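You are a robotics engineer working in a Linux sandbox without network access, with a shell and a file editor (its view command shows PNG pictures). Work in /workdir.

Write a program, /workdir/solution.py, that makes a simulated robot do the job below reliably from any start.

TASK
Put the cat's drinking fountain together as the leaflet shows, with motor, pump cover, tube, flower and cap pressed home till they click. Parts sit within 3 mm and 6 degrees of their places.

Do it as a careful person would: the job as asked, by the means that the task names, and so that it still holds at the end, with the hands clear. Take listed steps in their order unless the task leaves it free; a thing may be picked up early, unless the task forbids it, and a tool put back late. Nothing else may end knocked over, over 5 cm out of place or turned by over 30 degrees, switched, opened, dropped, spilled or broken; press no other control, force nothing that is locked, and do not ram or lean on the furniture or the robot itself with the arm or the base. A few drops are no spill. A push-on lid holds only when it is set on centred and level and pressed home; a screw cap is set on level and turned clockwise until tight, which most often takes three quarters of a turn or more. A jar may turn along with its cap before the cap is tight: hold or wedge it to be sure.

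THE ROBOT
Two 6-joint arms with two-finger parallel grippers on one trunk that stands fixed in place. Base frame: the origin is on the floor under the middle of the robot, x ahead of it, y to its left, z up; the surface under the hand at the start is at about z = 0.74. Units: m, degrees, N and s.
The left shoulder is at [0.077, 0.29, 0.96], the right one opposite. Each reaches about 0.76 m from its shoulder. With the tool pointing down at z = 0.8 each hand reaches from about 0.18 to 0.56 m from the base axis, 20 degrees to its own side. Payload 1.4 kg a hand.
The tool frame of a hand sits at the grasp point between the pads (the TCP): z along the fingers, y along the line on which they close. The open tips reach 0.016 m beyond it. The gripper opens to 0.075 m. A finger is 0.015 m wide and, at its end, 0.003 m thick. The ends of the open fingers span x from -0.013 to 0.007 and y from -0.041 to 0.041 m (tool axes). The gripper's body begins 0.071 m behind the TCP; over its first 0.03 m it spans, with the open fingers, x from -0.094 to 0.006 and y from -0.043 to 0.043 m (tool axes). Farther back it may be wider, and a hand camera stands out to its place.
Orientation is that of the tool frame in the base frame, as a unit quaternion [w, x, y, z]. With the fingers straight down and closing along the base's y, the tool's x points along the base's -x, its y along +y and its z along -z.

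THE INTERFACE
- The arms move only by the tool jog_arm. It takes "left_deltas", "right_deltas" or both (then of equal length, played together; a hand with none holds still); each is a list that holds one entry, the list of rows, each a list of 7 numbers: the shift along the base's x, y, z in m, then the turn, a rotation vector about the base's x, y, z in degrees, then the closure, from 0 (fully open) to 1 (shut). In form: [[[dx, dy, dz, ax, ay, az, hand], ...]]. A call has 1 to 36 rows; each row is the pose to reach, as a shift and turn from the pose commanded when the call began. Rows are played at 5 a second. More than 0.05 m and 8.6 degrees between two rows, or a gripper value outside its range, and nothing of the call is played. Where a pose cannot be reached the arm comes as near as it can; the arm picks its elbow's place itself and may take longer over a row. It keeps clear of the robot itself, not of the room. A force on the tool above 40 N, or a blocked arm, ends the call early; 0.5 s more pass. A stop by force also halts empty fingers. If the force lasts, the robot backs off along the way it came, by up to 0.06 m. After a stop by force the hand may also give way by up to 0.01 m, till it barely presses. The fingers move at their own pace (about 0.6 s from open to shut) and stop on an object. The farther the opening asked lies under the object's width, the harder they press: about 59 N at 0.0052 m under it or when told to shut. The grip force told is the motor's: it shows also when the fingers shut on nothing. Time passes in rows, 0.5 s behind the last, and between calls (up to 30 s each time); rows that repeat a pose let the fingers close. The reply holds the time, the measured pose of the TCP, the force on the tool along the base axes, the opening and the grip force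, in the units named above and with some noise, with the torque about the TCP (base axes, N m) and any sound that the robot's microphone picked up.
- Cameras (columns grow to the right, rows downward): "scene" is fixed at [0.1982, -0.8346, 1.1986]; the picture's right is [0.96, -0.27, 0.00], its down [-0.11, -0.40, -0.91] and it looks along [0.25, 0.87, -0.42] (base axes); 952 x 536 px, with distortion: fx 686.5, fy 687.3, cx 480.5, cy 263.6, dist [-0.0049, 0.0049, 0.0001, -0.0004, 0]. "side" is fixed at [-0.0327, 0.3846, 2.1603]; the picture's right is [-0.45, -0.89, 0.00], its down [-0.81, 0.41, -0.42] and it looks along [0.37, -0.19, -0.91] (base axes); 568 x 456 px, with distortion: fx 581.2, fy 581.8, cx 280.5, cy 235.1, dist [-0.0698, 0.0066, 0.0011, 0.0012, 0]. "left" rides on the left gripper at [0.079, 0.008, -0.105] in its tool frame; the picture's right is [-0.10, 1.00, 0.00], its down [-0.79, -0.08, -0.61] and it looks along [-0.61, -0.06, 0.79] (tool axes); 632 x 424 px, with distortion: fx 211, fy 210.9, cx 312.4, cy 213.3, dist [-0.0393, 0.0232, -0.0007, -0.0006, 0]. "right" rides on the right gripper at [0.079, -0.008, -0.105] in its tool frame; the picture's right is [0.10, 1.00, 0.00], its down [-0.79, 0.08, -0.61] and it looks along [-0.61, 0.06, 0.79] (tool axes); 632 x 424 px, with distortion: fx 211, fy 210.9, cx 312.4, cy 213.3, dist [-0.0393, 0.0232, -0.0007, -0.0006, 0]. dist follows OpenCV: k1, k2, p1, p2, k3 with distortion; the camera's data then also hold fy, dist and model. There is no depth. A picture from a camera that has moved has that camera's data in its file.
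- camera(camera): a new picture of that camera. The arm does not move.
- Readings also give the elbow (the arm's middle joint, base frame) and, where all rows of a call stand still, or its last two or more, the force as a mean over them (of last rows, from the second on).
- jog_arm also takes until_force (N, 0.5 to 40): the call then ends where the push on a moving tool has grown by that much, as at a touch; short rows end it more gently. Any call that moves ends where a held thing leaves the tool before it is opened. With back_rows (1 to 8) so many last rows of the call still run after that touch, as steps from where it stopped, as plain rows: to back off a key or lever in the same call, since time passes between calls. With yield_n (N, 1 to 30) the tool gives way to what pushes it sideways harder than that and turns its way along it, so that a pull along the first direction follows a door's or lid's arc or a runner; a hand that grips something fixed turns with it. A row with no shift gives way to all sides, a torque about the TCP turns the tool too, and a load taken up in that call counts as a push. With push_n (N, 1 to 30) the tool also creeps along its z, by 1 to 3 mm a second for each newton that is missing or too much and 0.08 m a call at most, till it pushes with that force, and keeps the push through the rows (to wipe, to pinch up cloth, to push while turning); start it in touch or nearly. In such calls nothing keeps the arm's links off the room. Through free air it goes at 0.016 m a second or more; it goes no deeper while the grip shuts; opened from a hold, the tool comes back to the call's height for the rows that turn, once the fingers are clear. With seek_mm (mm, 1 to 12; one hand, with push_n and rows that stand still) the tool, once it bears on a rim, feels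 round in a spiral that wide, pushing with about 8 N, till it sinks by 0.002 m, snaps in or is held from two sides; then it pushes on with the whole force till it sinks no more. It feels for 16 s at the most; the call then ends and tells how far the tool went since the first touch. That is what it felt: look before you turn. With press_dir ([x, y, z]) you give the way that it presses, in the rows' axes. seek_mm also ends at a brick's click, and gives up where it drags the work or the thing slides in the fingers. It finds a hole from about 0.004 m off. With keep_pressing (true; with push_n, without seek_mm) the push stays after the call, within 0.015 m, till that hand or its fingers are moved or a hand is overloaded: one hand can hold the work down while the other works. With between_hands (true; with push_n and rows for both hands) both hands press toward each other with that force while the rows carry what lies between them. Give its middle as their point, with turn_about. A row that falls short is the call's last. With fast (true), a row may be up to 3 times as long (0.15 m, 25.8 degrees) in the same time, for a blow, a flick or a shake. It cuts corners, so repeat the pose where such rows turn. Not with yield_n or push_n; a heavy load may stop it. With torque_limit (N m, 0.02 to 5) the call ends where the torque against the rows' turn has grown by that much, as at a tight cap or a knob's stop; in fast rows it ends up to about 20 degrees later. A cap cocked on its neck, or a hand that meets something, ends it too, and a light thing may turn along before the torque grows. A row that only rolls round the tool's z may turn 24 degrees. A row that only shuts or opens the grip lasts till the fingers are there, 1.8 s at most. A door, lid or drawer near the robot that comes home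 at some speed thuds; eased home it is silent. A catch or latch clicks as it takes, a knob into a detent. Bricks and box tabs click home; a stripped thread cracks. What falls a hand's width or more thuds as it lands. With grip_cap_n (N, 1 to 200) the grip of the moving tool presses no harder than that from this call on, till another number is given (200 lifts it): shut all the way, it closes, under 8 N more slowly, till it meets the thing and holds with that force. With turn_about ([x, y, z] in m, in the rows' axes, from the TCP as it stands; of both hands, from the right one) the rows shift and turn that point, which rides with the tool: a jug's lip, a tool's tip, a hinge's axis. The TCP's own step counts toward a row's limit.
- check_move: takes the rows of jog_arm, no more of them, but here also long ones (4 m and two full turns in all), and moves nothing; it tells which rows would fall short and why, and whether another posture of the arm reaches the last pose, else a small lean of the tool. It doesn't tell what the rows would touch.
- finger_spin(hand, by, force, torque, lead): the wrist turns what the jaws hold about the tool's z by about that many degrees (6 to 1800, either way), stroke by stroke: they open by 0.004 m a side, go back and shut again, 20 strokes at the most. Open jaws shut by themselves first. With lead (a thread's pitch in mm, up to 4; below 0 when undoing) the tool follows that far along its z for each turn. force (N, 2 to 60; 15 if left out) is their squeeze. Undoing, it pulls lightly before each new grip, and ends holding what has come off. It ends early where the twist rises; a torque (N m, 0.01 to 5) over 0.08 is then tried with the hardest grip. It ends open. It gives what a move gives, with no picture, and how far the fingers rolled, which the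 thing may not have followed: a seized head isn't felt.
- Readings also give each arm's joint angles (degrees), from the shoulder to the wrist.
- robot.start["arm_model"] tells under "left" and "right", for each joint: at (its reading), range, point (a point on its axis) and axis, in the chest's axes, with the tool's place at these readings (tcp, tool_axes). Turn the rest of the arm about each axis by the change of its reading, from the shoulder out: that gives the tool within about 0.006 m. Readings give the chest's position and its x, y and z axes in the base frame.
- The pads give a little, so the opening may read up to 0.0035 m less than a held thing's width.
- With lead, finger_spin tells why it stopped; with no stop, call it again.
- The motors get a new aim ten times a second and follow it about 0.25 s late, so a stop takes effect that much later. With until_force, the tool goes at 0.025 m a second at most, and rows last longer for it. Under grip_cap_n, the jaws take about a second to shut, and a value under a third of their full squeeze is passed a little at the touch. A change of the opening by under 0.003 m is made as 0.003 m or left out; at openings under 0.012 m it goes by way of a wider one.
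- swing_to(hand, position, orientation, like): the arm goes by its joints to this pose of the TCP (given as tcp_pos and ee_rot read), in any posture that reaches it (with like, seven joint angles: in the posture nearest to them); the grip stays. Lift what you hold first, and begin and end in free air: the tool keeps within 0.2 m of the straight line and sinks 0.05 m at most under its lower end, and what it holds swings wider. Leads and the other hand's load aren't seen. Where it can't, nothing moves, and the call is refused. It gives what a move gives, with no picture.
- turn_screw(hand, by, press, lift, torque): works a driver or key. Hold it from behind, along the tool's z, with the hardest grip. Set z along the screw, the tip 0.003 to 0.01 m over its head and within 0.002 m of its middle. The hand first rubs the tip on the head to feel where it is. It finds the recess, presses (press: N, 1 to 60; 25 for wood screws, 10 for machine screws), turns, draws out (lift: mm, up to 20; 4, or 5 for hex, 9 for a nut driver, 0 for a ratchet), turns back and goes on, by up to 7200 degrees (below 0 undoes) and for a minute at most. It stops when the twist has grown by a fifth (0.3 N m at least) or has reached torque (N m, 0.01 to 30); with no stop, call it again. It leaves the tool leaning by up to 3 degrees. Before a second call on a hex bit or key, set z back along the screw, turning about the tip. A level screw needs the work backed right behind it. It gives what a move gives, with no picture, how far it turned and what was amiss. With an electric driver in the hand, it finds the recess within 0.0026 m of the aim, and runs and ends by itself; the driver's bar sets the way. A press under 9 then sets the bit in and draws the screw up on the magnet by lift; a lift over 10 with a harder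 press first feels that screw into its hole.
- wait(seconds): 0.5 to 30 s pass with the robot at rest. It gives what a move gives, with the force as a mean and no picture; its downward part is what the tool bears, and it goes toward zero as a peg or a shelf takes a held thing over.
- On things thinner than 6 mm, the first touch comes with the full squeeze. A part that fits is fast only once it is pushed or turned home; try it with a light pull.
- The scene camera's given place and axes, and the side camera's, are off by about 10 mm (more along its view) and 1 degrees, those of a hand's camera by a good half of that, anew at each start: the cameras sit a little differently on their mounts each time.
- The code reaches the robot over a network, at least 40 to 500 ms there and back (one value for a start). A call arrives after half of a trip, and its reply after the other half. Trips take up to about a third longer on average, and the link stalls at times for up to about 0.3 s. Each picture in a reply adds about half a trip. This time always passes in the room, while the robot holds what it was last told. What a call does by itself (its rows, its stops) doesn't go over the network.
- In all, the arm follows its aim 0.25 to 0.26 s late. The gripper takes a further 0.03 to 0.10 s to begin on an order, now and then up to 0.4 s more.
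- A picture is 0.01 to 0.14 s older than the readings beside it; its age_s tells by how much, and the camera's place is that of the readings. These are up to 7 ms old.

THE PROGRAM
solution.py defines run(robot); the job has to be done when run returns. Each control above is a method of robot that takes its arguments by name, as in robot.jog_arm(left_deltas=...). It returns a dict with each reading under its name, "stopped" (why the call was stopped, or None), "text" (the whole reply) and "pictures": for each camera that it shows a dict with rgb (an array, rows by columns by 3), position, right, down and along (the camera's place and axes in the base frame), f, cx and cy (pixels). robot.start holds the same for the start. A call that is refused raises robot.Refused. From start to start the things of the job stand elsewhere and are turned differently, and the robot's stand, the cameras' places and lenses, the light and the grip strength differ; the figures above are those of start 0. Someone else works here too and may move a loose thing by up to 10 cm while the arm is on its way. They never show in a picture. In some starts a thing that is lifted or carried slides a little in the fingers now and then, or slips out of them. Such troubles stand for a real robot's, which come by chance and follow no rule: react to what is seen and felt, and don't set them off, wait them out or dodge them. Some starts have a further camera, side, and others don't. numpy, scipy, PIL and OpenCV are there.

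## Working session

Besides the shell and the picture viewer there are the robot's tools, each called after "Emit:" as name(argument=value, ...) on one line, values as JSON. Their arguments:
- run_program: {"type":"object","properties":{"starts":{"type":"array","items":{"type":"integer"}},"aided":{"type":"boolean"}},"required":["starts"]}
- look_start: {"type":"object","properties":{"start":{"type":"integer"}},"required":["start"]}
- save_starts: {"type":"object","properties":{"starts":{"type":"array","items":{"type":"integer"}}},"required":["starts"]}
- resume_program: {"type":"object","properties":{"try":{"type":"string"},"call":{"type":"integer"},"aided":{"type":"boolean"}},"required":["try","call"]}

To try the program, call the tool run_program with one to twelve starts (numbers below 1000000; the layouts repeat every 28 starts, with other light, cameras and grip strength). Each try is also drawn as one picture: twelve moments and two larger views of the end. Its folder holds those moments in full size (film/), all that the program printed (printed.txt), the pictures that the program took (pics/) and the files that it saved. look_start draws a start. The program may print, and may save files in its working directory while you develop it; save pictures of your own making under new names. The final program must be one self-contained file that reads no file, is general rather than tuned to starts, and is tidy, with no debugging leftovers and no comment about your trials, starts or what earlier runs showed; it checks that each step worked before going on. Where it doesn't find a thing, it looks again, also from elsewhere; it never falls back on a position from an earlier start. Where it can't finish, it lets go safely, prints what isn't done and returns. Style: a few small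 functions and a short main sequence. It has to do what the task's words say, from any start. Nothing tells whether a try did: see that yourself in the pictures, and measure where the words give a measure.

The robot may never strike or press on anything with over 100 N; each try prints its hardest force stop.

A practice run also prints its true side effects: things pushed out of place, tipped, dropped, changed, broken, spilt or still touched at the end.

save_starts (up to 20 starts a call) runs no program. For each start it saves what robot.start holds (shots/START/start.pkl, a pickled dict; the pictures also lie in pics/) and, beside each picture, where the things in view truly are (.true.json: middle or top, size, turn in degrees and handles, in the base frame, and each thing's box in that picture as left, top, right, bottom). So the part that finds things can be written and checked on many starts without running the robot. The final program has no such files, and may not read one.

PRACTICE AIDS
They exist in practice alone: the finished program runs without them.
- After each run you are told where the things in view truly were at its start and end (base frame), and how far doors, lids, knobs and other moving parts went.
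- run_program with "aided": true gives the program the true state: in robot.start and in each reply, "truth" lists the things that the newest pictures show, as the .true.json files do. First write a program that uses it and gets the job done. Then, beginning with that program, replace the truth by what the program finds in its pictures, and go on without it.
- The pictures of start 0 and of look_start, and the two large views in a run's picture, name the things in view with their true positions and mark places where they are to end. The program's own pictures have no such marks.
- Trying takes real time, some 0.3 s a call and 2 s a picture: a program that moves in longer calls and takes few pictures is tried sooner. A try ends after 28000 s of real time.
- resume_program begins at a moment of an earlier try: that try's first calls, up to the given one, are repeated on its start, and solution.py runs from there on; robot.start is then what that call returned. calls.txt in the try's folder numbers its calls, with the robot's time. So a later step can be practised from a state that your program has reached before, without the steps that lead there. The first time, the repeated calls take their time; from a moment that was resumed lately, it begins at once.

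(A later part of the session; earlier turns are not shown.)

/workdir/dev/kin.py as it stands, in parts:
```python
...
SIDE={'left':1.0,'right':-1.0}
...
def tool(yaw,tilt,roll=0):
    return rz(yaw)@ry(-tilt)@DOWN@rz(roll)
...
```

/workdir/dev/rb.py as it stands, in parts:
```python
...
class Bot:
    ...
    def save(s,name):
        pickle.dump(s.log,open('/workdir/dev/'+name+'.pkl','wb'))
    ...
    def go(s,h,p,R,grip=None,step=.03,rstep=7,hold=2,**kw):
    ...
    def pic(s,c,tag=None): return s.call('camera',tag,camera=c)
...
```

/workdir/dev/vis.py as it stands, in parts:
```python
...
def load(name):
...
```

```bash
cd /workdir; cat dev/f1.py dev/sheet.py; cat solution.py; cat shots/3/pics/*scene.true.json | head -c 1800; ls shots/3 shots/3/pics; ls runs/009_start19 runs/009_start19/film
```

```text
from vis import *
from sheet import sheet
import scipy.sparse as sp
# finger silhouette: outer polyline and inner polyline, tool mm, y outward from the pad
OUT=np.array([[6,0.3,16],[6,2,16],[6,5,0],[6,7,-12],[6,11,-26],[6,15,-40],[6,18,-52],[6,19,-62]],float)
INN=np.array([[6,0.3,16],[-7,0,16],[-14,0,8],[-22,0,0],[-34,0,-12],[-46,0,-22]],float)
groups=[]
for i in range(28):
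    s=pickle.load(open(f'../shots/{i}/start.pkl','rb'))
    for h in SIDE:
        v=View(s['pictures'][h]);v.tool=T(quat2R(s[h+'_ee_rot']),s[h+'_tcp_pos']);v.w=s[h+'_width'];v.cam=h;groups.append((f'{i}{h}',[v]))
for runs in(('e1','e2'),('e3',),('e4','e6')):
    for h in SIDE:
        vs=[v for r in runs for v in load(r) if v.cam==h and (v.o[h+'_grip_force']<2 or v.w<.001)]
        seen={};out=[]
        for v in vs:
            k=round(v.w*200);seen[k]=seen.get(k,0)+1
            if seen[k]<=3: out.append(v)
        groups.append((runs[0]+h,out))
def samples(O,I,w):
    P=[];tg=[];id=[];sg=[]
    for L,o,pol in((O,0,1),(I,len(O),-1)):
        for k in range(len(L)-1):
            if L is I and w<.02: continue
            for u in(.17,.5,.83):
                for s in(1,-1):
                    P.append((L[k]*(1-u)+L[k+1]*u+[0,500*w,0])*[1,s,1]);tg.append((L[k+1]-L[k])*[1,s,1]);id.append((o+k,u,s));sg.append(pol*s)
    return np.array(P)/1000,np.array(tg)/1000,np.array(id),np.array(sg)
def geo(v,C,O,I):
    P,tg,id,sg=samples(O,I,v.w);uv=v.proj(ap(C,P));t=v.proj(ap(C,P+tg*.01))-uv;t/=np.linalg.norm(t,axis=1)[:,None]
    return P,id,uv,np.c_[t[:,1],-t[:,0]]*sg[:,None]
def srch(v,uv,n,reach):
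    t=np.arange(-reach-1,reach+1.01,.25);pr=v.samp(uv[:,None]+n[:,None]*t[None,:,None],v.g)
    g=pr[:,4:]-pr[:,:-4];t=t[2:-2];j=(g[:,1:-1]*np.exp(-.5*(t[1:-1]/reach)**2)).argmax(1)+1;r=np.arange(len(uv));a,b,c=g[r,j-1],g[r,j],g[r,j+1]
    return t[j]+np.clip(.125*(a-c)/np.minimum(a-2*b+c,-1e-9),-.25,.25),np.clip(b/12,0,1)
C={};C0={}
for name,vs in groups:
    for v in vs: v.g=cv2.GaussianBlur(v.rgb.astype(np.float32).mean(2),(0,0),.6)
    C0[name]=inv(vs[0].T)@vs[0].tool
    g=np.arange(-14,14.1,1.5)/1000;G=np.stack(np.meshgrid(g,g,g),-1).reshape(-1,3);sc=0
    for v in vs[:3]:
        P,id,uv,n=geo(v,C0[name],OUT,INN);u=v.proj(ap(C0[name],P)[None]+G[:,None]);L=np.log(v.g+10)
        sc=sc+np.clip(v.samp(u+n*2.5,L)-v.samp(u-n*2.5,L),-1,.8).mean(1)
    C[name]=T(p=G[sc.argmax()])@C0[name]
X=np.vstack([OUT,INN]);X0=X.copy();nv=len(X)
for it,reach in enumerate((5,5,4,4,3,3,3,2,2,2,2,2,2,2)):
    N=6*len(groups)+3*nv;H=np.zeros((N,N));g=np.zeros(N);res=[]
    for gi,(name,vs) in enumerate(groups):
        for v in vs:
            P,id,uv,n=geo(v,C[name],X[:len(OUT)],X[len(OUT):]);off,w=srch(v,uv,n,reach);Pc=ap(C[name],P)
            a=np.stack([((v.proj(Pc+1e-5*d)-uv)*n).sum(1)/1e-5 for d in np.eye(3)],1);b=a@C[name][:3,:3]
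            J=np.zeros((len(P),N));J[:,6*gi:6*gi+6]=np.c_[a,np.cross(Pc,a)]
            for r,(k,u,s) in enumerate(id):
                k=int(k);J[r,6*len(groups)+3*k:][:3]=(1-u)*b[r]*[1,s,1]/1000;J[r,6*len(groups)+3*k+3:][:3]=u*b[r]*[1,s,1]/1000
            W=w/(1+(off/(reach/4))**2)/.3**2;H+=J.T@(J*W[:,None]);g+=J.T@(W*off);res.append(off[w>.8])
        sig=np.array([.004]*3+[.01]*3);i=6*gi+np.arange(6);H[i,i]+=1/sig**2;g[i]-=lg(C[name]@inv(C0[name]))/sig**2
    sig=np.full((nv,3),1.5);sig[:len(OUT),0]=.3;sig[len(OUT):,1]=.3;sig[[0,1,len(OUT)],2]=.3
    if it<2: sig*=.01
    i=6*len(groups)+np.arange(3*nv);H[i,i]+=1/sig.ravel()**2;g[i]-=(X-X0).ravel()/sig.ravel()**2
    x=np.linalg.solve(H,g)
    for gi,(name,vs) in enumerate(groups):C[name]=dT(x[6*gi:][:6])@C[name]
    X=X+x[6*len(groups):].reshape(-1,3);print(it,np.median(abs(np.concatenate(res))))
print(X.round(1))
D=np.array([lg(inv(C0[n])@C[n]) for n,_ in groups]);D2=np.array([lg(C[n]@inv(C0[n])) for n,_ in groups])
for A in(D,D2):
  for k in(0,1):print((A[k::2].mean(0)*[1e3,1e3,1e3,57,57,57]).round(2),(A[k::2].std(0)*[1e3,1e3,1e3,57,57,57]).round(2))
for n,_ in groups[-6:]:print(n,len(_),fmt(inv(C0[n])@C[n]))
for n in('0left','0right','1left','1right','19left','19right'):print(n,fmt(inv(C0[n])@C[n]))
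pickle.dump((X,C,C0),open('fing.pkl','wb'))
ims=[]
for n,vs in groups[:56:7]+groups[-4:]:
    v=vs[-1];ims.append(zoom(v,(160,180,480,340),2.8,[(geo(v,C[n],X[:len(OUT)],X[len(OUT):])[2],(0,0,255))],gain=1.8))
sheet(ims,'../v/a.png',2)
import sys,cv2,numpy as np
def sheet(ims,out,cols=2,scale=1.0,labels=None):
    ims=[cv2.imread(i) if isinstance(i,str) else i for i in ims]
    H=max(i.shape[0] for i in ims);W=max(i.shape[1] for i in ims)
    o=[]
    for k,i in enumerate(ims):
        c=np.zeros((H,W,3),np.uint8);c[:i.shape[0],:i.shape[1]]=i
        c=cv2.resize(c,None,fx=scale,fy=scale,interpolation=cv2.INTER_CUBIC if scale>1 else cv2.INTER_AREA)
        if labels: cv2.putText(c,str(labels[k]),(4,16),0,.5,(0,255,255),1,cv2.LINE_AA)
        o.append(c)
    while len(o)%cols:o.append(o[0]*0)
    cv2.imwrite(out,np.vstack([np.hstack(o[k:k+cols]) for k in range(0,len(o),cols)]))
if __name__=='__main__':
    sheet(sys.argv[4:],sys.argv[1],int(sys.argv[2]),float(sys.argv[3]),[a.split('/')[-1] for a in sys.argv[4:]])
import sys,os
sys.path.insert(0,'/workdir/dev')
from rb import *
def run(robot):
    b=Bot(robot);h='left';xy=np.array([.445,.089]);H=.9
    try:
        b.pic('scene');b.go(h,[.40,.12,.93],tool(-28,15));b.pic(h)
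        B=find(b,'fountain basin');Rb=rz(B['yaw'])[:2,:2]
        grab(b,h,'level float',(.42,-.116),.006,.026,28)
        seat(b,h,'level float',xy+Rb@[-.05,0],28,.026,.789,.781,-5,yaw=-60,H=.92,extra=.006)
        b.go(h,[.42,.3,.92],tool(0,15))
        grab(b,h,'filter holder',(.58,.44),.012,.028,25,yaw=10,f=40,H=.915)
        b.go(h,[.45,.3,.915],tool(-4,25));b.pic(h,'filter holder');b.go(h,[.445,.2,.915],tool(-4,25));b.pic(h,'filter holder')
        y=find(b,'filter holder')['yaw'];d=(B['yaw']-y+45)%90-45;print('dyaw',d)
        seat(b,h,'filter holder',xy,25,.028,.871,.808,8,yaw=-4+d,H=.915)
        b.go(h,[.42,.2,.93],tool(-20,15));b.pic(h)
        for k,(f,s) in enumerate([((.287,.078),(-.038,.038)),((.31,-.049),(.038,-.038))]):
            grab(b,h,'carbon filter',f,.007,.042,10,H=.91)
            seat(b,h,'carbon filter',xy+Rb@s,10,.042,.812,.808,4,yaw=(-100,30)[k],H=.91,extra=.006)
        b.go(h,[.3,.45,.98],tool(20,0));h='right'
        b.go(h,[.42,-.2,.92],tool(20,20));b.pic(h)
        grab(b,h,'carbon filter',(.554,-.127),.007,.042,25,H=.905)
        seat(b,h,'carbon filter',xy+Rb@[-.038,-.038],25,.042,.812,.808,4,yaw=90,H=.905,extra=.006)
        grab(b,h,'drinking dish',(.618,-.317),.021,.028,30,yaw=-20,f=50,H=.92)
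        b.go(h,[.45,-.2,.92],tool(20,30));b.pic(h,'drinking dish');b.go(h,[.445,-.05,.92],tool(35,30));b.pic(h,'drinking dish')
        y=find(b,'drinking dish')['yaw'];d=(B['yaw']-y+45)%90-45;print('dyaw',d)
        seat(b,h,'drinking dish',xy,30,.028,.856,.815,10,yaw=35+d,H=.92)
        grab(b,h,'flower spout',(.417,-.323),.008,.054,28,f=60,H=.915)
        seat(b,h,'flower spout',xy,28,.054,.871,.857,30,H=.915)
        grab(b,h,'bubbler cap',(.361,-.201),.004,.022,30,f=60,H=.92)
        seat(b,h,'bubbler cap',xy,30,.022,.883,.876,30,H=.92)
        b.go(h,[.35,-.1,.95],tool(35,15));b.pic(h);b.pic('scene')
        for t in b.last['truth']:print(t)
    finally:
        b.save('e7')
{"time_s": 0.0, "things": [{"name": "fountain basin", "centre": [0.587, 0.04, 0.775], "size": [0.16, 0.16, 0.07], "yaw": -84.0, "tilt": 0, "foot_top_z": [0.74, 0.81], "box": [458, 225, 562, 311]}, {"name": "pump rotor", "centre": [0.464, 0.454, 0.754], "size": [0.023, 0.023, 0.029], "yaw": 142.0, "tilt": 0, "foot_top_z": [0.74, 0.769], "box": [466, 169, 476, 184]}, {"name": "pump sleeve", "centre": [0.596, 0.231, 0.756], "size": [0.056, 0.056, 0.032], "yaw": 24.0, "tilt": 0, "foot_top_z": [0.74, 0.772], "box": [507, 211, 537, 227]}, {"name": "level float", "centre": [0.53, 0.161, 0.749], "size": [0.026, 0.026, 0.018], "yaw": 53.0, "tilt": 0, "foot_top_z": [0.74, 0.758]}, {"name": "mineral cartridge", "centre": [0.479, -0.114, 0.761], "size": [0.028, 0.028, 0.042], "yaw": -117.0, "tilt": 0, "foot_top_z": [0.74, 0.782], "box": [417, 306, 436, 340]}, {"name": "filter holder", "centre": [0.597, 0.417, 0.753], "size": [0.16, 0.16, 0.027], "yaw": -104.0, "tilt": 0, "foot_top_z": [0.74, 0.767], "box": [481, 168, 573, 212]}, {"name": "carbon filter", "centre": [0.44, 0.004, 0.748], "size": [0.042, 0.042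, 0.017], "yaw": -31.0, "tilt": 0, "foot_top_z": [0.74, 0.757], "box": [405, 274, 431, 295]}, {"name": "carbon filter", "centre": [0.78, -0.214, 0.748], "size": [0.042, 0.042, 0.017], "yaw": -7.0, "tilt": 0, "foot_top_z": [0.74, 0.757], "box": [622, 381, 657, 412]}, {"name": "carbon filter", "centre": [0.567, -0.092, 0.748], "size": [0.042, 0.042, 0.017], "yaw": -102.0, "tilt": 0, "foot_top_z": [0.74, 0.757], "box": [474, 313, 502, 339]}, {"name": "carbon filter", "centre": [0.45, 0.159, 0.748], "size": [0.042, 0.042, 0.017], "yaw": 106.0, "tilt": 0, "foot_top_z": [0.74, 0.757], "box": [431, 232, 453, 250]}, {"name": "drinking dish", "centre": [0.611, -0.22, 0.757], "size": [0.16shots/3:
pics
start.pkl

shots/3/pics:
000_left.json
000_left.png
000_left.true.json
000_right.json
000_right.png
000_right.true.json
000_scene.json
000_scene.png
000_scene.true.json
000_side.json
000_side.png
000_side.true.json
runs/009_start19:
calls.txt
film
film.png
pics
printed.txt
solution.py

runs/009_start19/film:
00_24s.png
01_41s.png
02_58s.png
03_70s.png
04_88s.png
05_105s.png
06_126s.png
07_148s.png
08_168s.png
09_188s.png
10_220s.png
11_259s.png
```

View /workdir/v/lay.png

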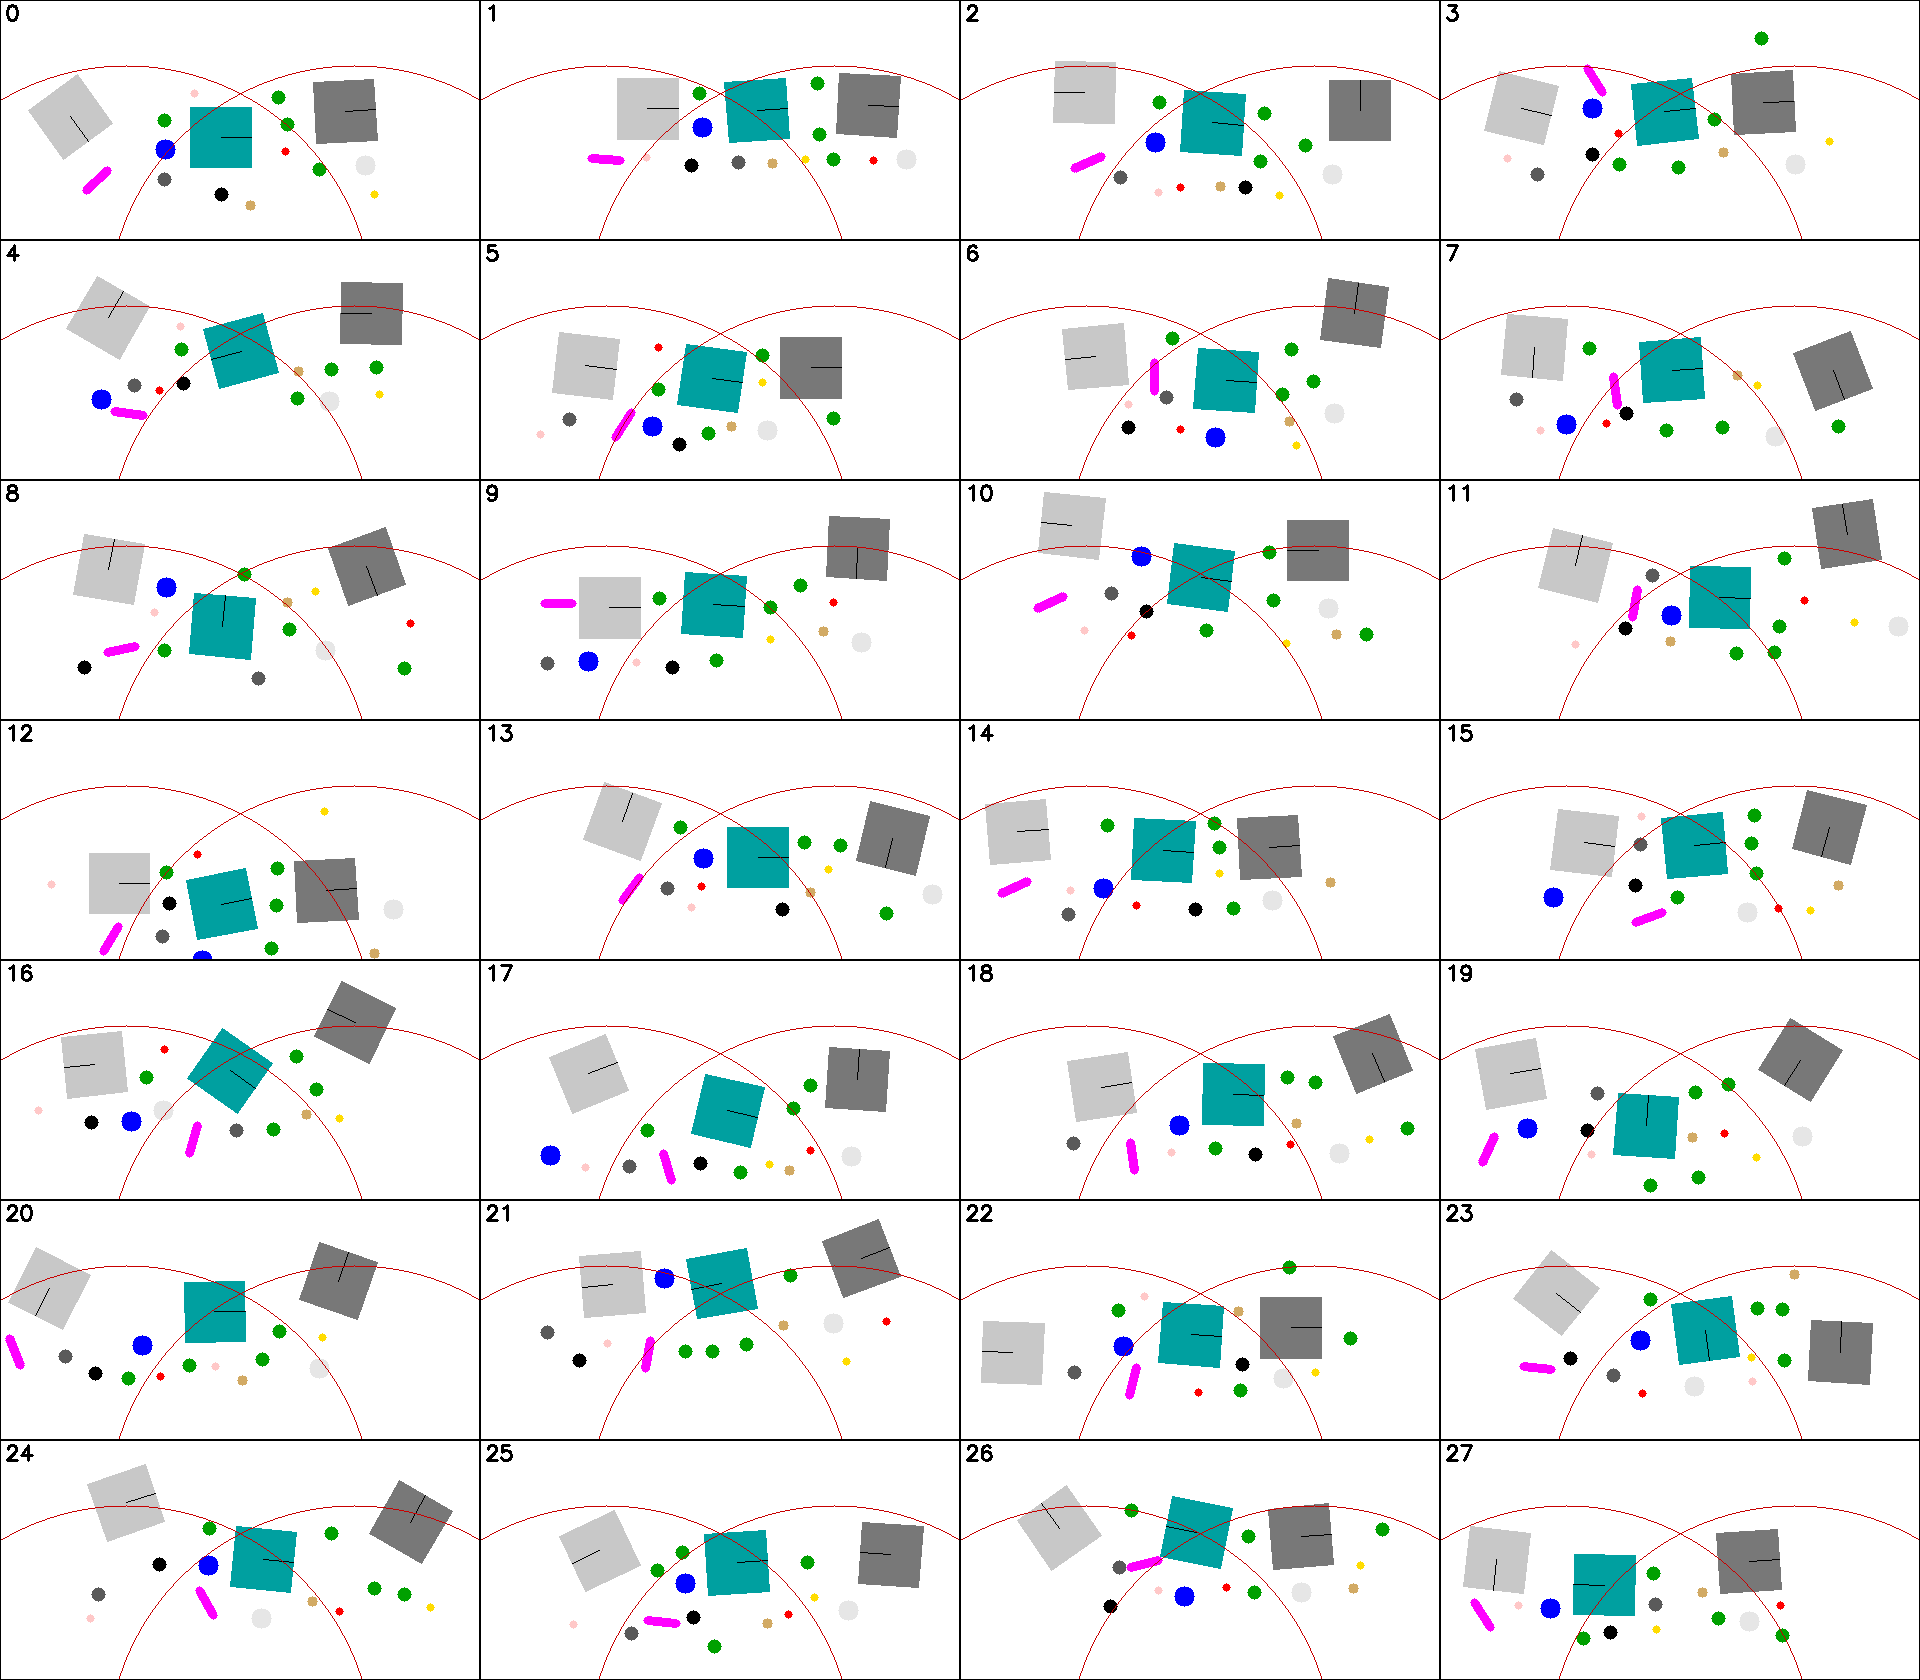

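View /workdir/v/c.png

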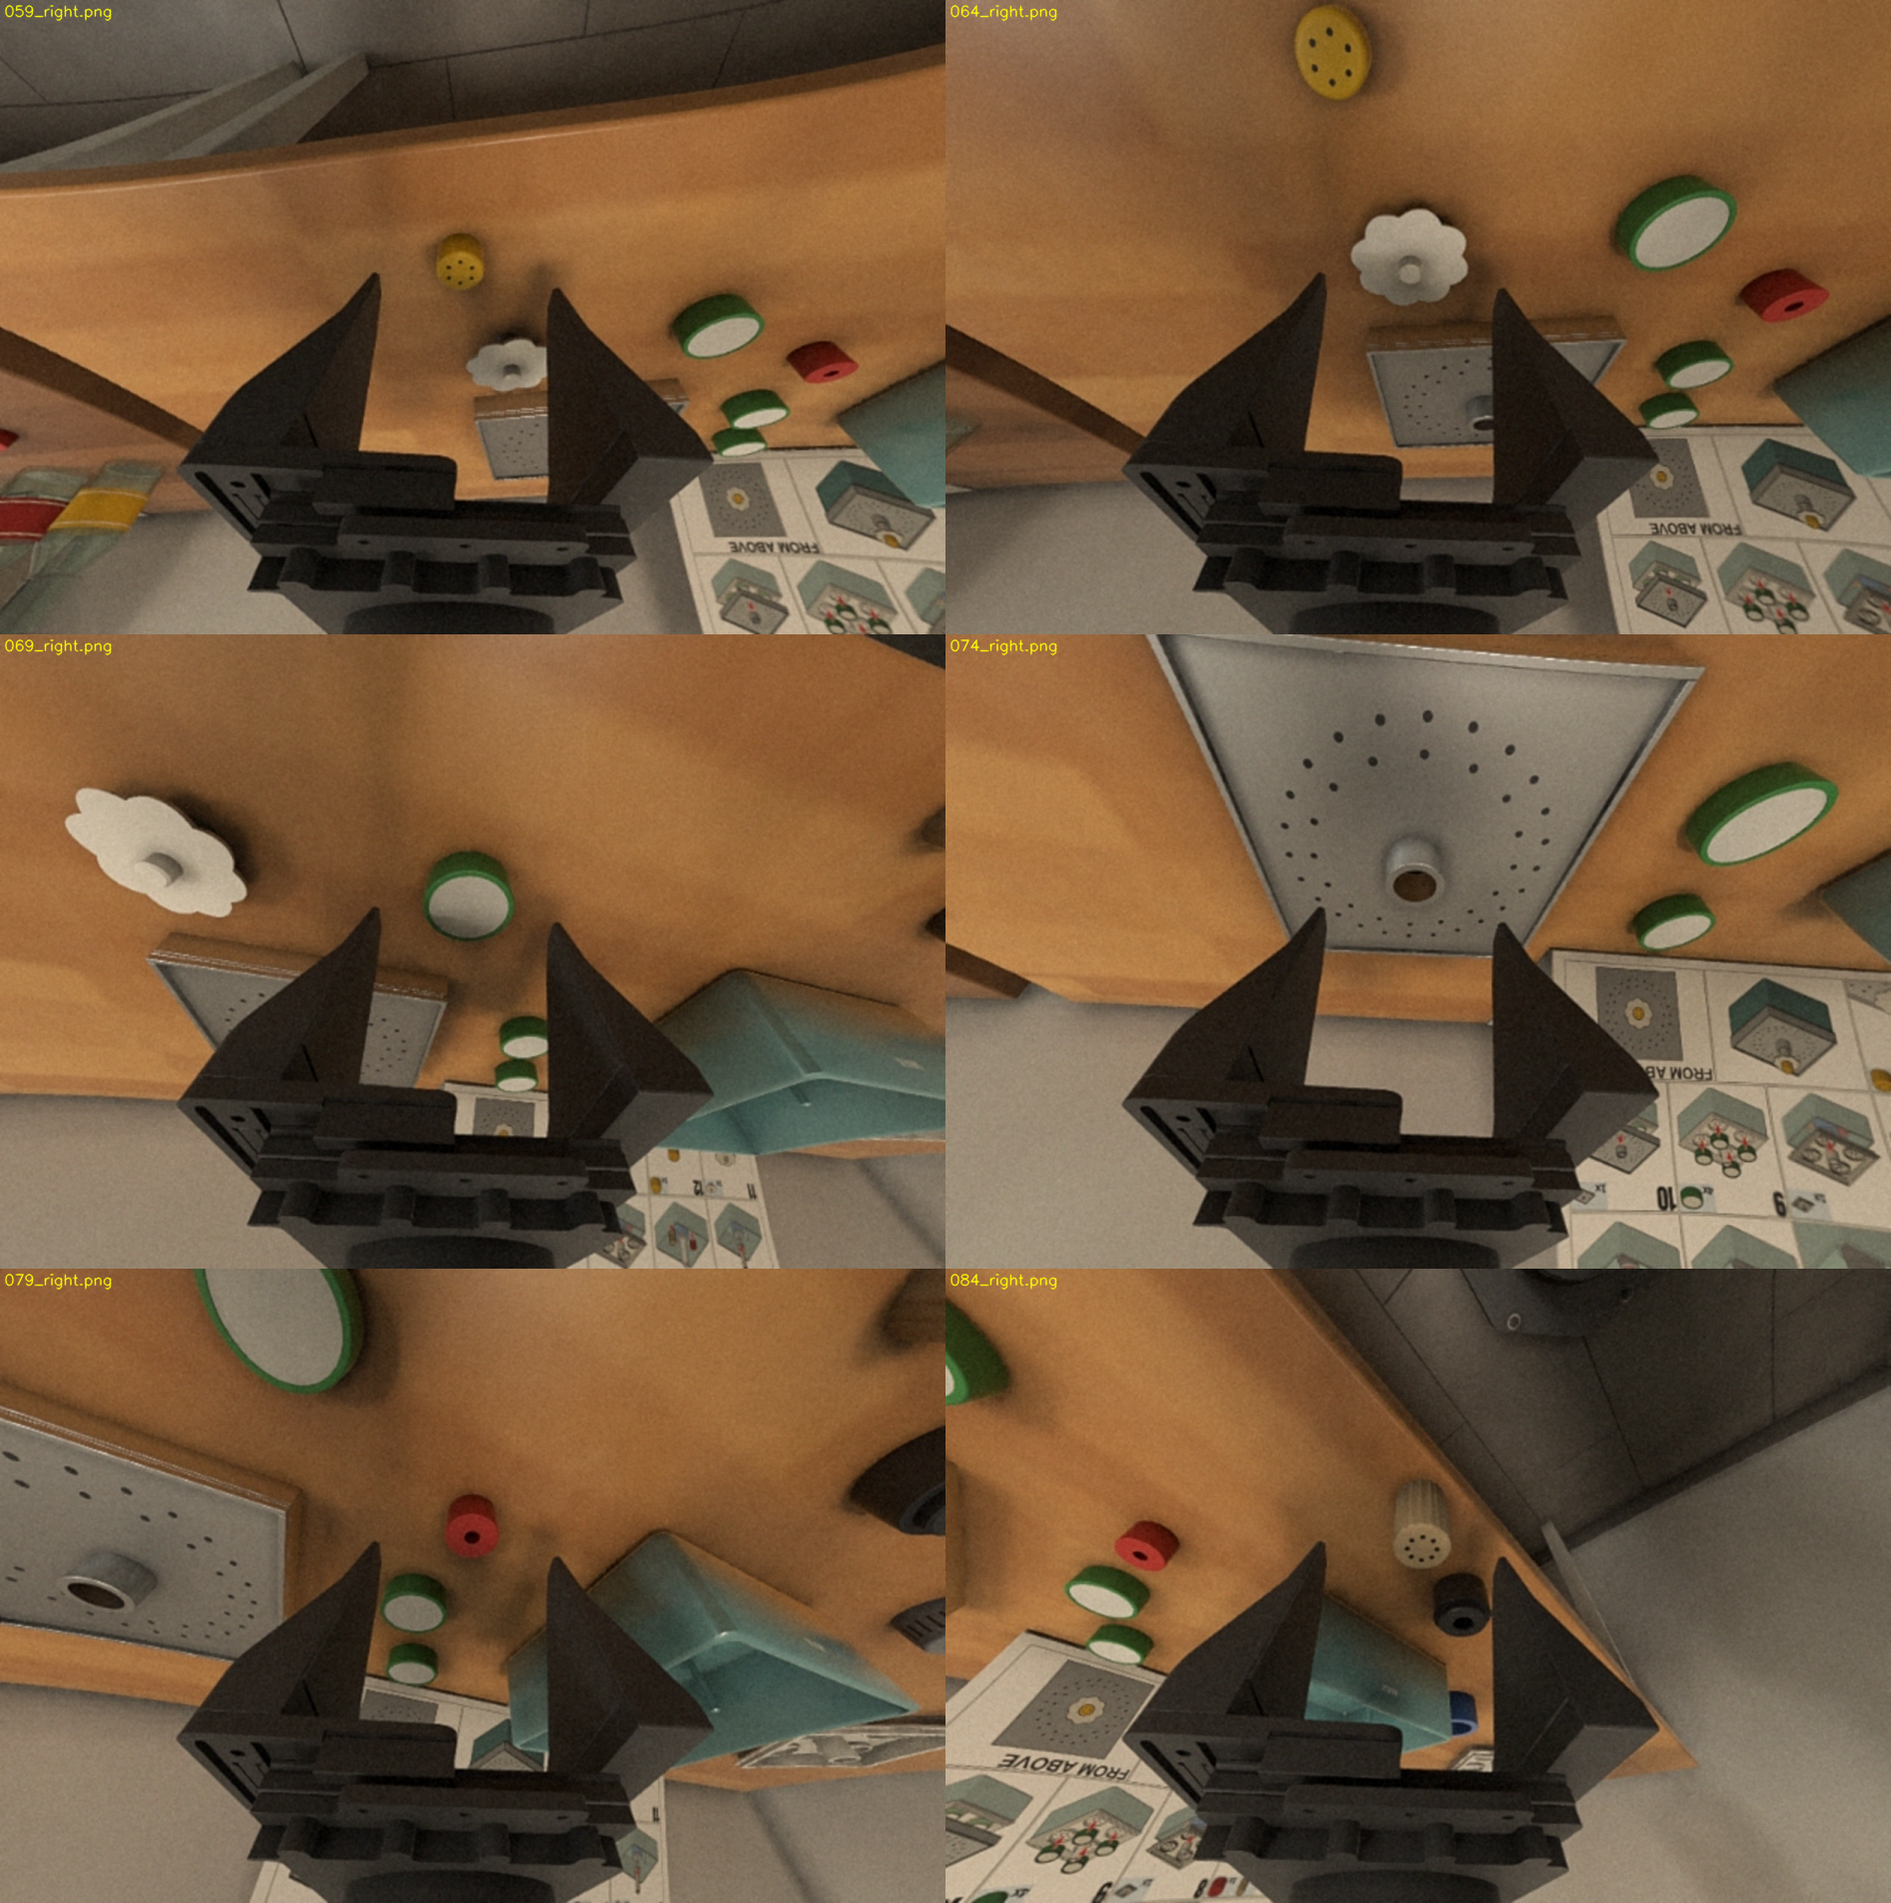

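```bash
cd /workdir; python dev/sheet.py v/a.png 5 0.6 $(for i in $(seq 0 27); do echo shots/$i/pics/000_left.png; done); python dev/sheet.py v/b.png 2 1 shots/4/pics/000_scene.png shots/11/pics/000_scene.png shots/21/pics/000_scene.png shots/26/pics/000_scene.png;  cat shots/4/pics/000_scene.json; for i in $(seq 0 27); do ls shots/$i/pics | grep -c side.png; done | tr '\n' ' '
```

```text
{"position": [-0.0306, -0.7253, 1.3106], "right": [0.7389, -0.6738, 0.0], "down": [-0.3121, -0.3422, -0.8863], "along": [0.5972, 0.6549, -0.4631], "f": 717.4, "cx": 480.5, "cy": 263.6, "fy": 718.3, "dist": [-0.0049, 0.0049, 0.0001, -0.0004, 0], "model": "radial", "age_s": 0.115}1 1 1 1 1 1 1 1 1 1 1 1 1 1 1 1 1 1 1 1 1 1 1 1 1 1 1 1 
```

View /workdir/v/a.png

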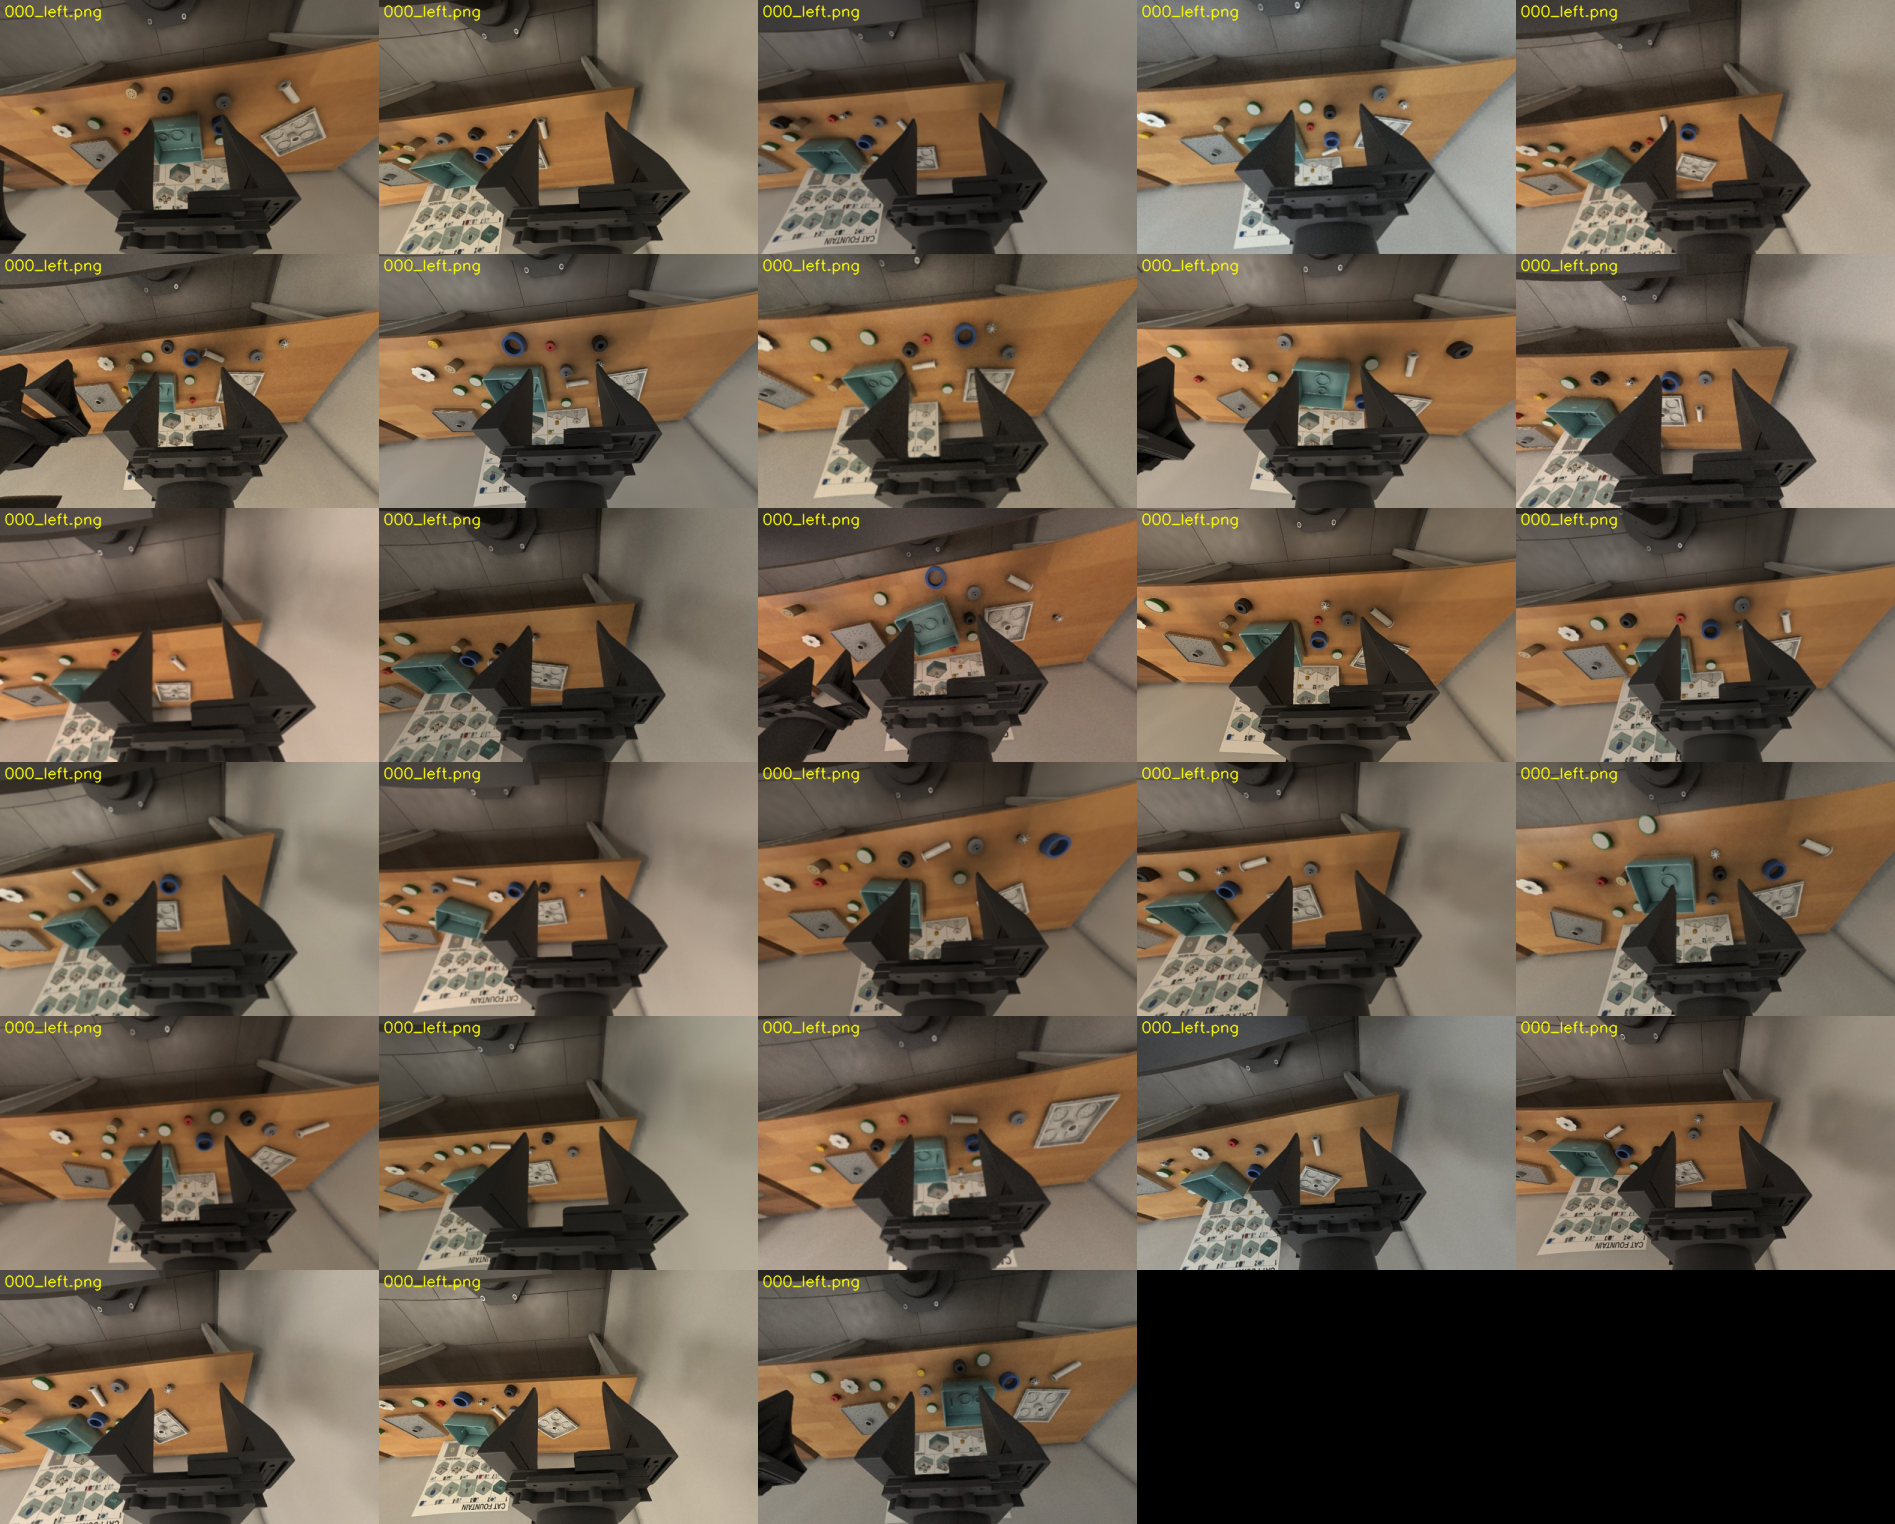

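View /workdir/v/b.png

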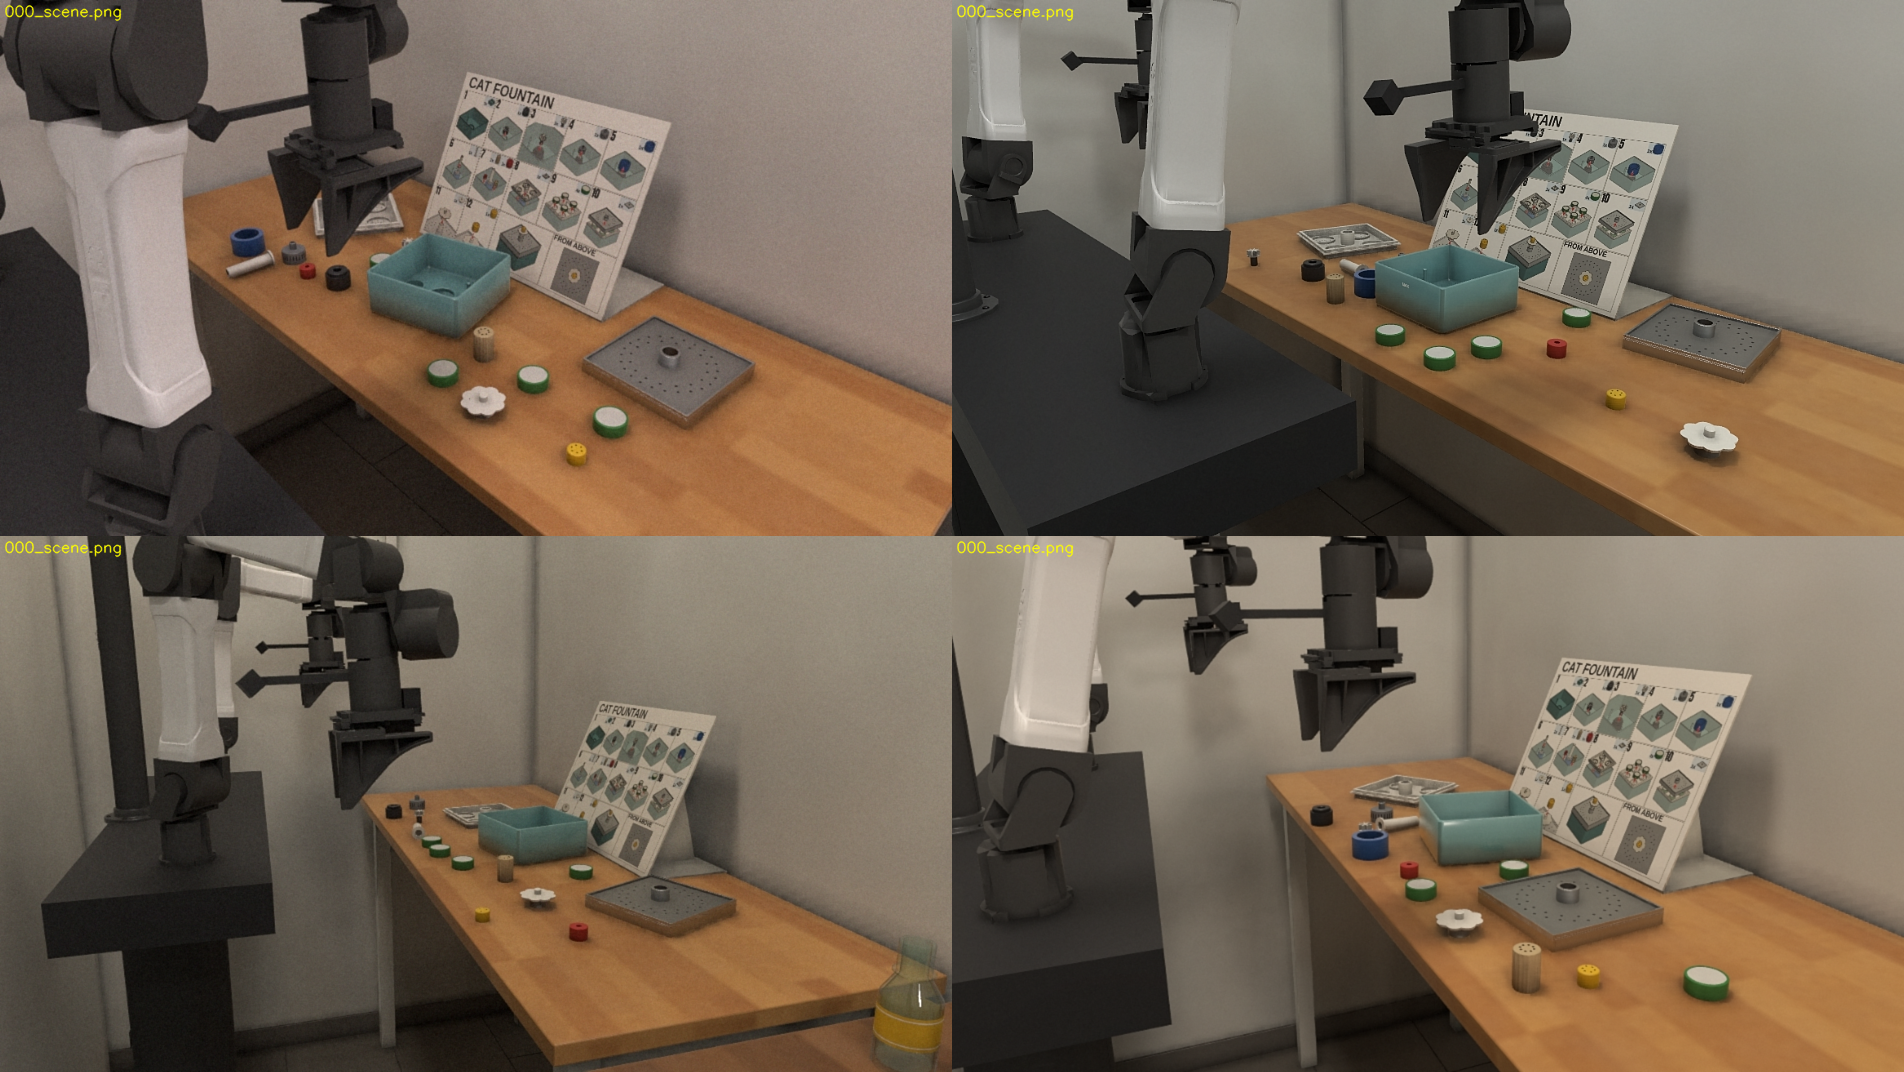

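```bash
cd /workdir; df -h . | tail -1; cp solution.py dev/probe7.py; cat > solution.py <<'E'
import sys,os
sys.path.insert(0,'/workdir/dev')
from rb import *
def P(h,a,r,z,t):
    s=SIDE[h];a*=s
    return [.06+r*np.cos(np.radians(a)),.3*s+r*np.sin(np.radians(a)),z],tool(a,t)
def run(robot):
    b=Bot(robot);t=time.time()
    try:
        b.go('right',*P('right',35,.28,.97,0),step=.045,rstep=8)
        for h in('left','right'):
            b.go(h,*P(h,35,.28,.97,0),step=.045,rstep=8);b.pic(h)
            for q in((0,.3,.95,5),(-35,.33,.95,5),(-30,.46,.95,20),(0,.46,.95,20),(25,.46,.95,20)):
                b.go(h,*P(h,*q),.85,step=.045,rstep=8);b.pic(h)
            b.go(h,*P(h,35,.28,.97,0),step=.045,rstep=8)
    finally:
        b.save('s'+os.getcwd().split('start')[-1]);print(time.time()-t)
E
python - <<'E'
import pickle,json,numpy as np
for i in range(28):
    T={}
    for c in('scene','side','left','right'):
        for t in json.load(open(f'shots/{i}/pics/000_{c}.true.json'))['things']: T[(t['name'],tuple(t['centre']))]=t
    r=lambda t:min(np.hypot(t['centre'][0]-.06,t['centre'][1]-s) for s in(.3,-.3))
    B=[t for t in T.values() if 'basin' in t['name']][0]
    print(i,B['centre'][:2],'rL %.2f rR %.2f'%tuple(np.hypot(B['centre'][0]-.06,B['centre'][1]-s) for s in(.3,-.3)),[(t['name'].split()[-1],round(r(t),3)) for t in T.values() if r(t)>.6 and t is not B])
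E
```

```text
/dev/vda        252G  2.0G   80G   3% /
0 [0.52, 0.05] rL 0.52 rR 0.58 [('rotor', np.float64(0.604)), ('filter', np.float64(0.6))]
1 [0.591, -0.098] rL 0.66 rR 0.57 [('filter', np.float64(0.604)), ('filter', np.float64(0.626))]
2 [0.558, -0.034] rL 0.60 rR 0.56 []
3 [0.587, 0.04] rL 0.59 rR 0.63 [('filter', np.float64(0.725)), ('tube', np.float64(0.615))]
4 [0.589, -0.003] rL 0.61 rR 0.61 [('rotor', np.float64(0.611)), ('holder', np.float64(0.619)), ('dish', np.float64(0.63))]
5 [0.517, 0.021] rL 0.54 rR 0.56 []
6 [0.512, -0.069] rL 0.58 rR 0.51 [('filter', np.float64(0.607)), ('dish', np.float64(0.638))]
7 [0.539, 0.021] rL 0.55 rR 0.58 []
8 [0.497, 0.046] rL 0.51 rR 0.56 [('filter', np.float64(0.641))]
9 [0.553, 0.016] rL 0.57 rR 0.59 [('dish', np.float64(0.645))]
10 [0.625, -0.003] rL 0.64 rR 0.64 [('sleeve', np.float64(0.638)), ('holder', np.float64(0.702)), ('filter', np.float64(0.642)), ('dish', np.float64(0.636))]
11 [0.572, -0.105] rL 0.65 rR 0.55 [('filter', np.float64(0.615)), ('dish', np.float64(0.693)), ('cover', np.float64(0.614))]
12 [0.397, 0.048] rL 0.42 rR 0.48 []
13 [0.52, -0.1] rL 0.61 rR 0.50 []
14 [0.538, 0.097] rL 0.52 rR 0.62 [('filter', np.float64(0.61))]
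15 [0.551, -0.039] rL 0.60 rR 0.56 [('rotor', np.float64(0.602))]
16 [0.59, 0.026] rL 0.60 rR 0.62 [('dish', np.float64(0.657))]
17 [0.485, -0.021] rL 0.53 rR 0.51 []
18 [0.527, -0.088] rL 0.61 rR 0.51 []
19 [0.445, 0.089] rL 0.44 rR 0.55 []
20 [0.587, 0.066] rL 0.58 rR 0.64 [('holder', np.float64(0.621)), ('dish', np.float64(0.609))]
21 [0.661, -0.005] rL 0.67 rR 0.67 [('sleeve', np.float64(0.635)), ('filter', np.float64(0.634)), ('dish', np.float64(0.671))]
22 [0.527, 0.023] rL 0.54 rR 0.57 [('filter', np.float64(0.646))]
23 [0.538, -0.067] rL 0.60 rR 0.53 [('cartridge', np.float64(0.626)), ('filter', np.float64(0.602))]
24 [0.567, -0.062] rL 0.62 rR 0.56 [('holder', np.float64(0.656)), ('filter', np.float64(0.628)), ('dish', np.float64(0.623))]
25 [0.558, -0.045] rL 0.61 rR 0.56 []
26 [0.638, 0.009] rL 0.65 rR 0.66 [('filter', np.float64(0.614)), ('filter', np.float64(0.647))]
27 [0.5, 0.199] rL 0.45 rR 0.67 []
```

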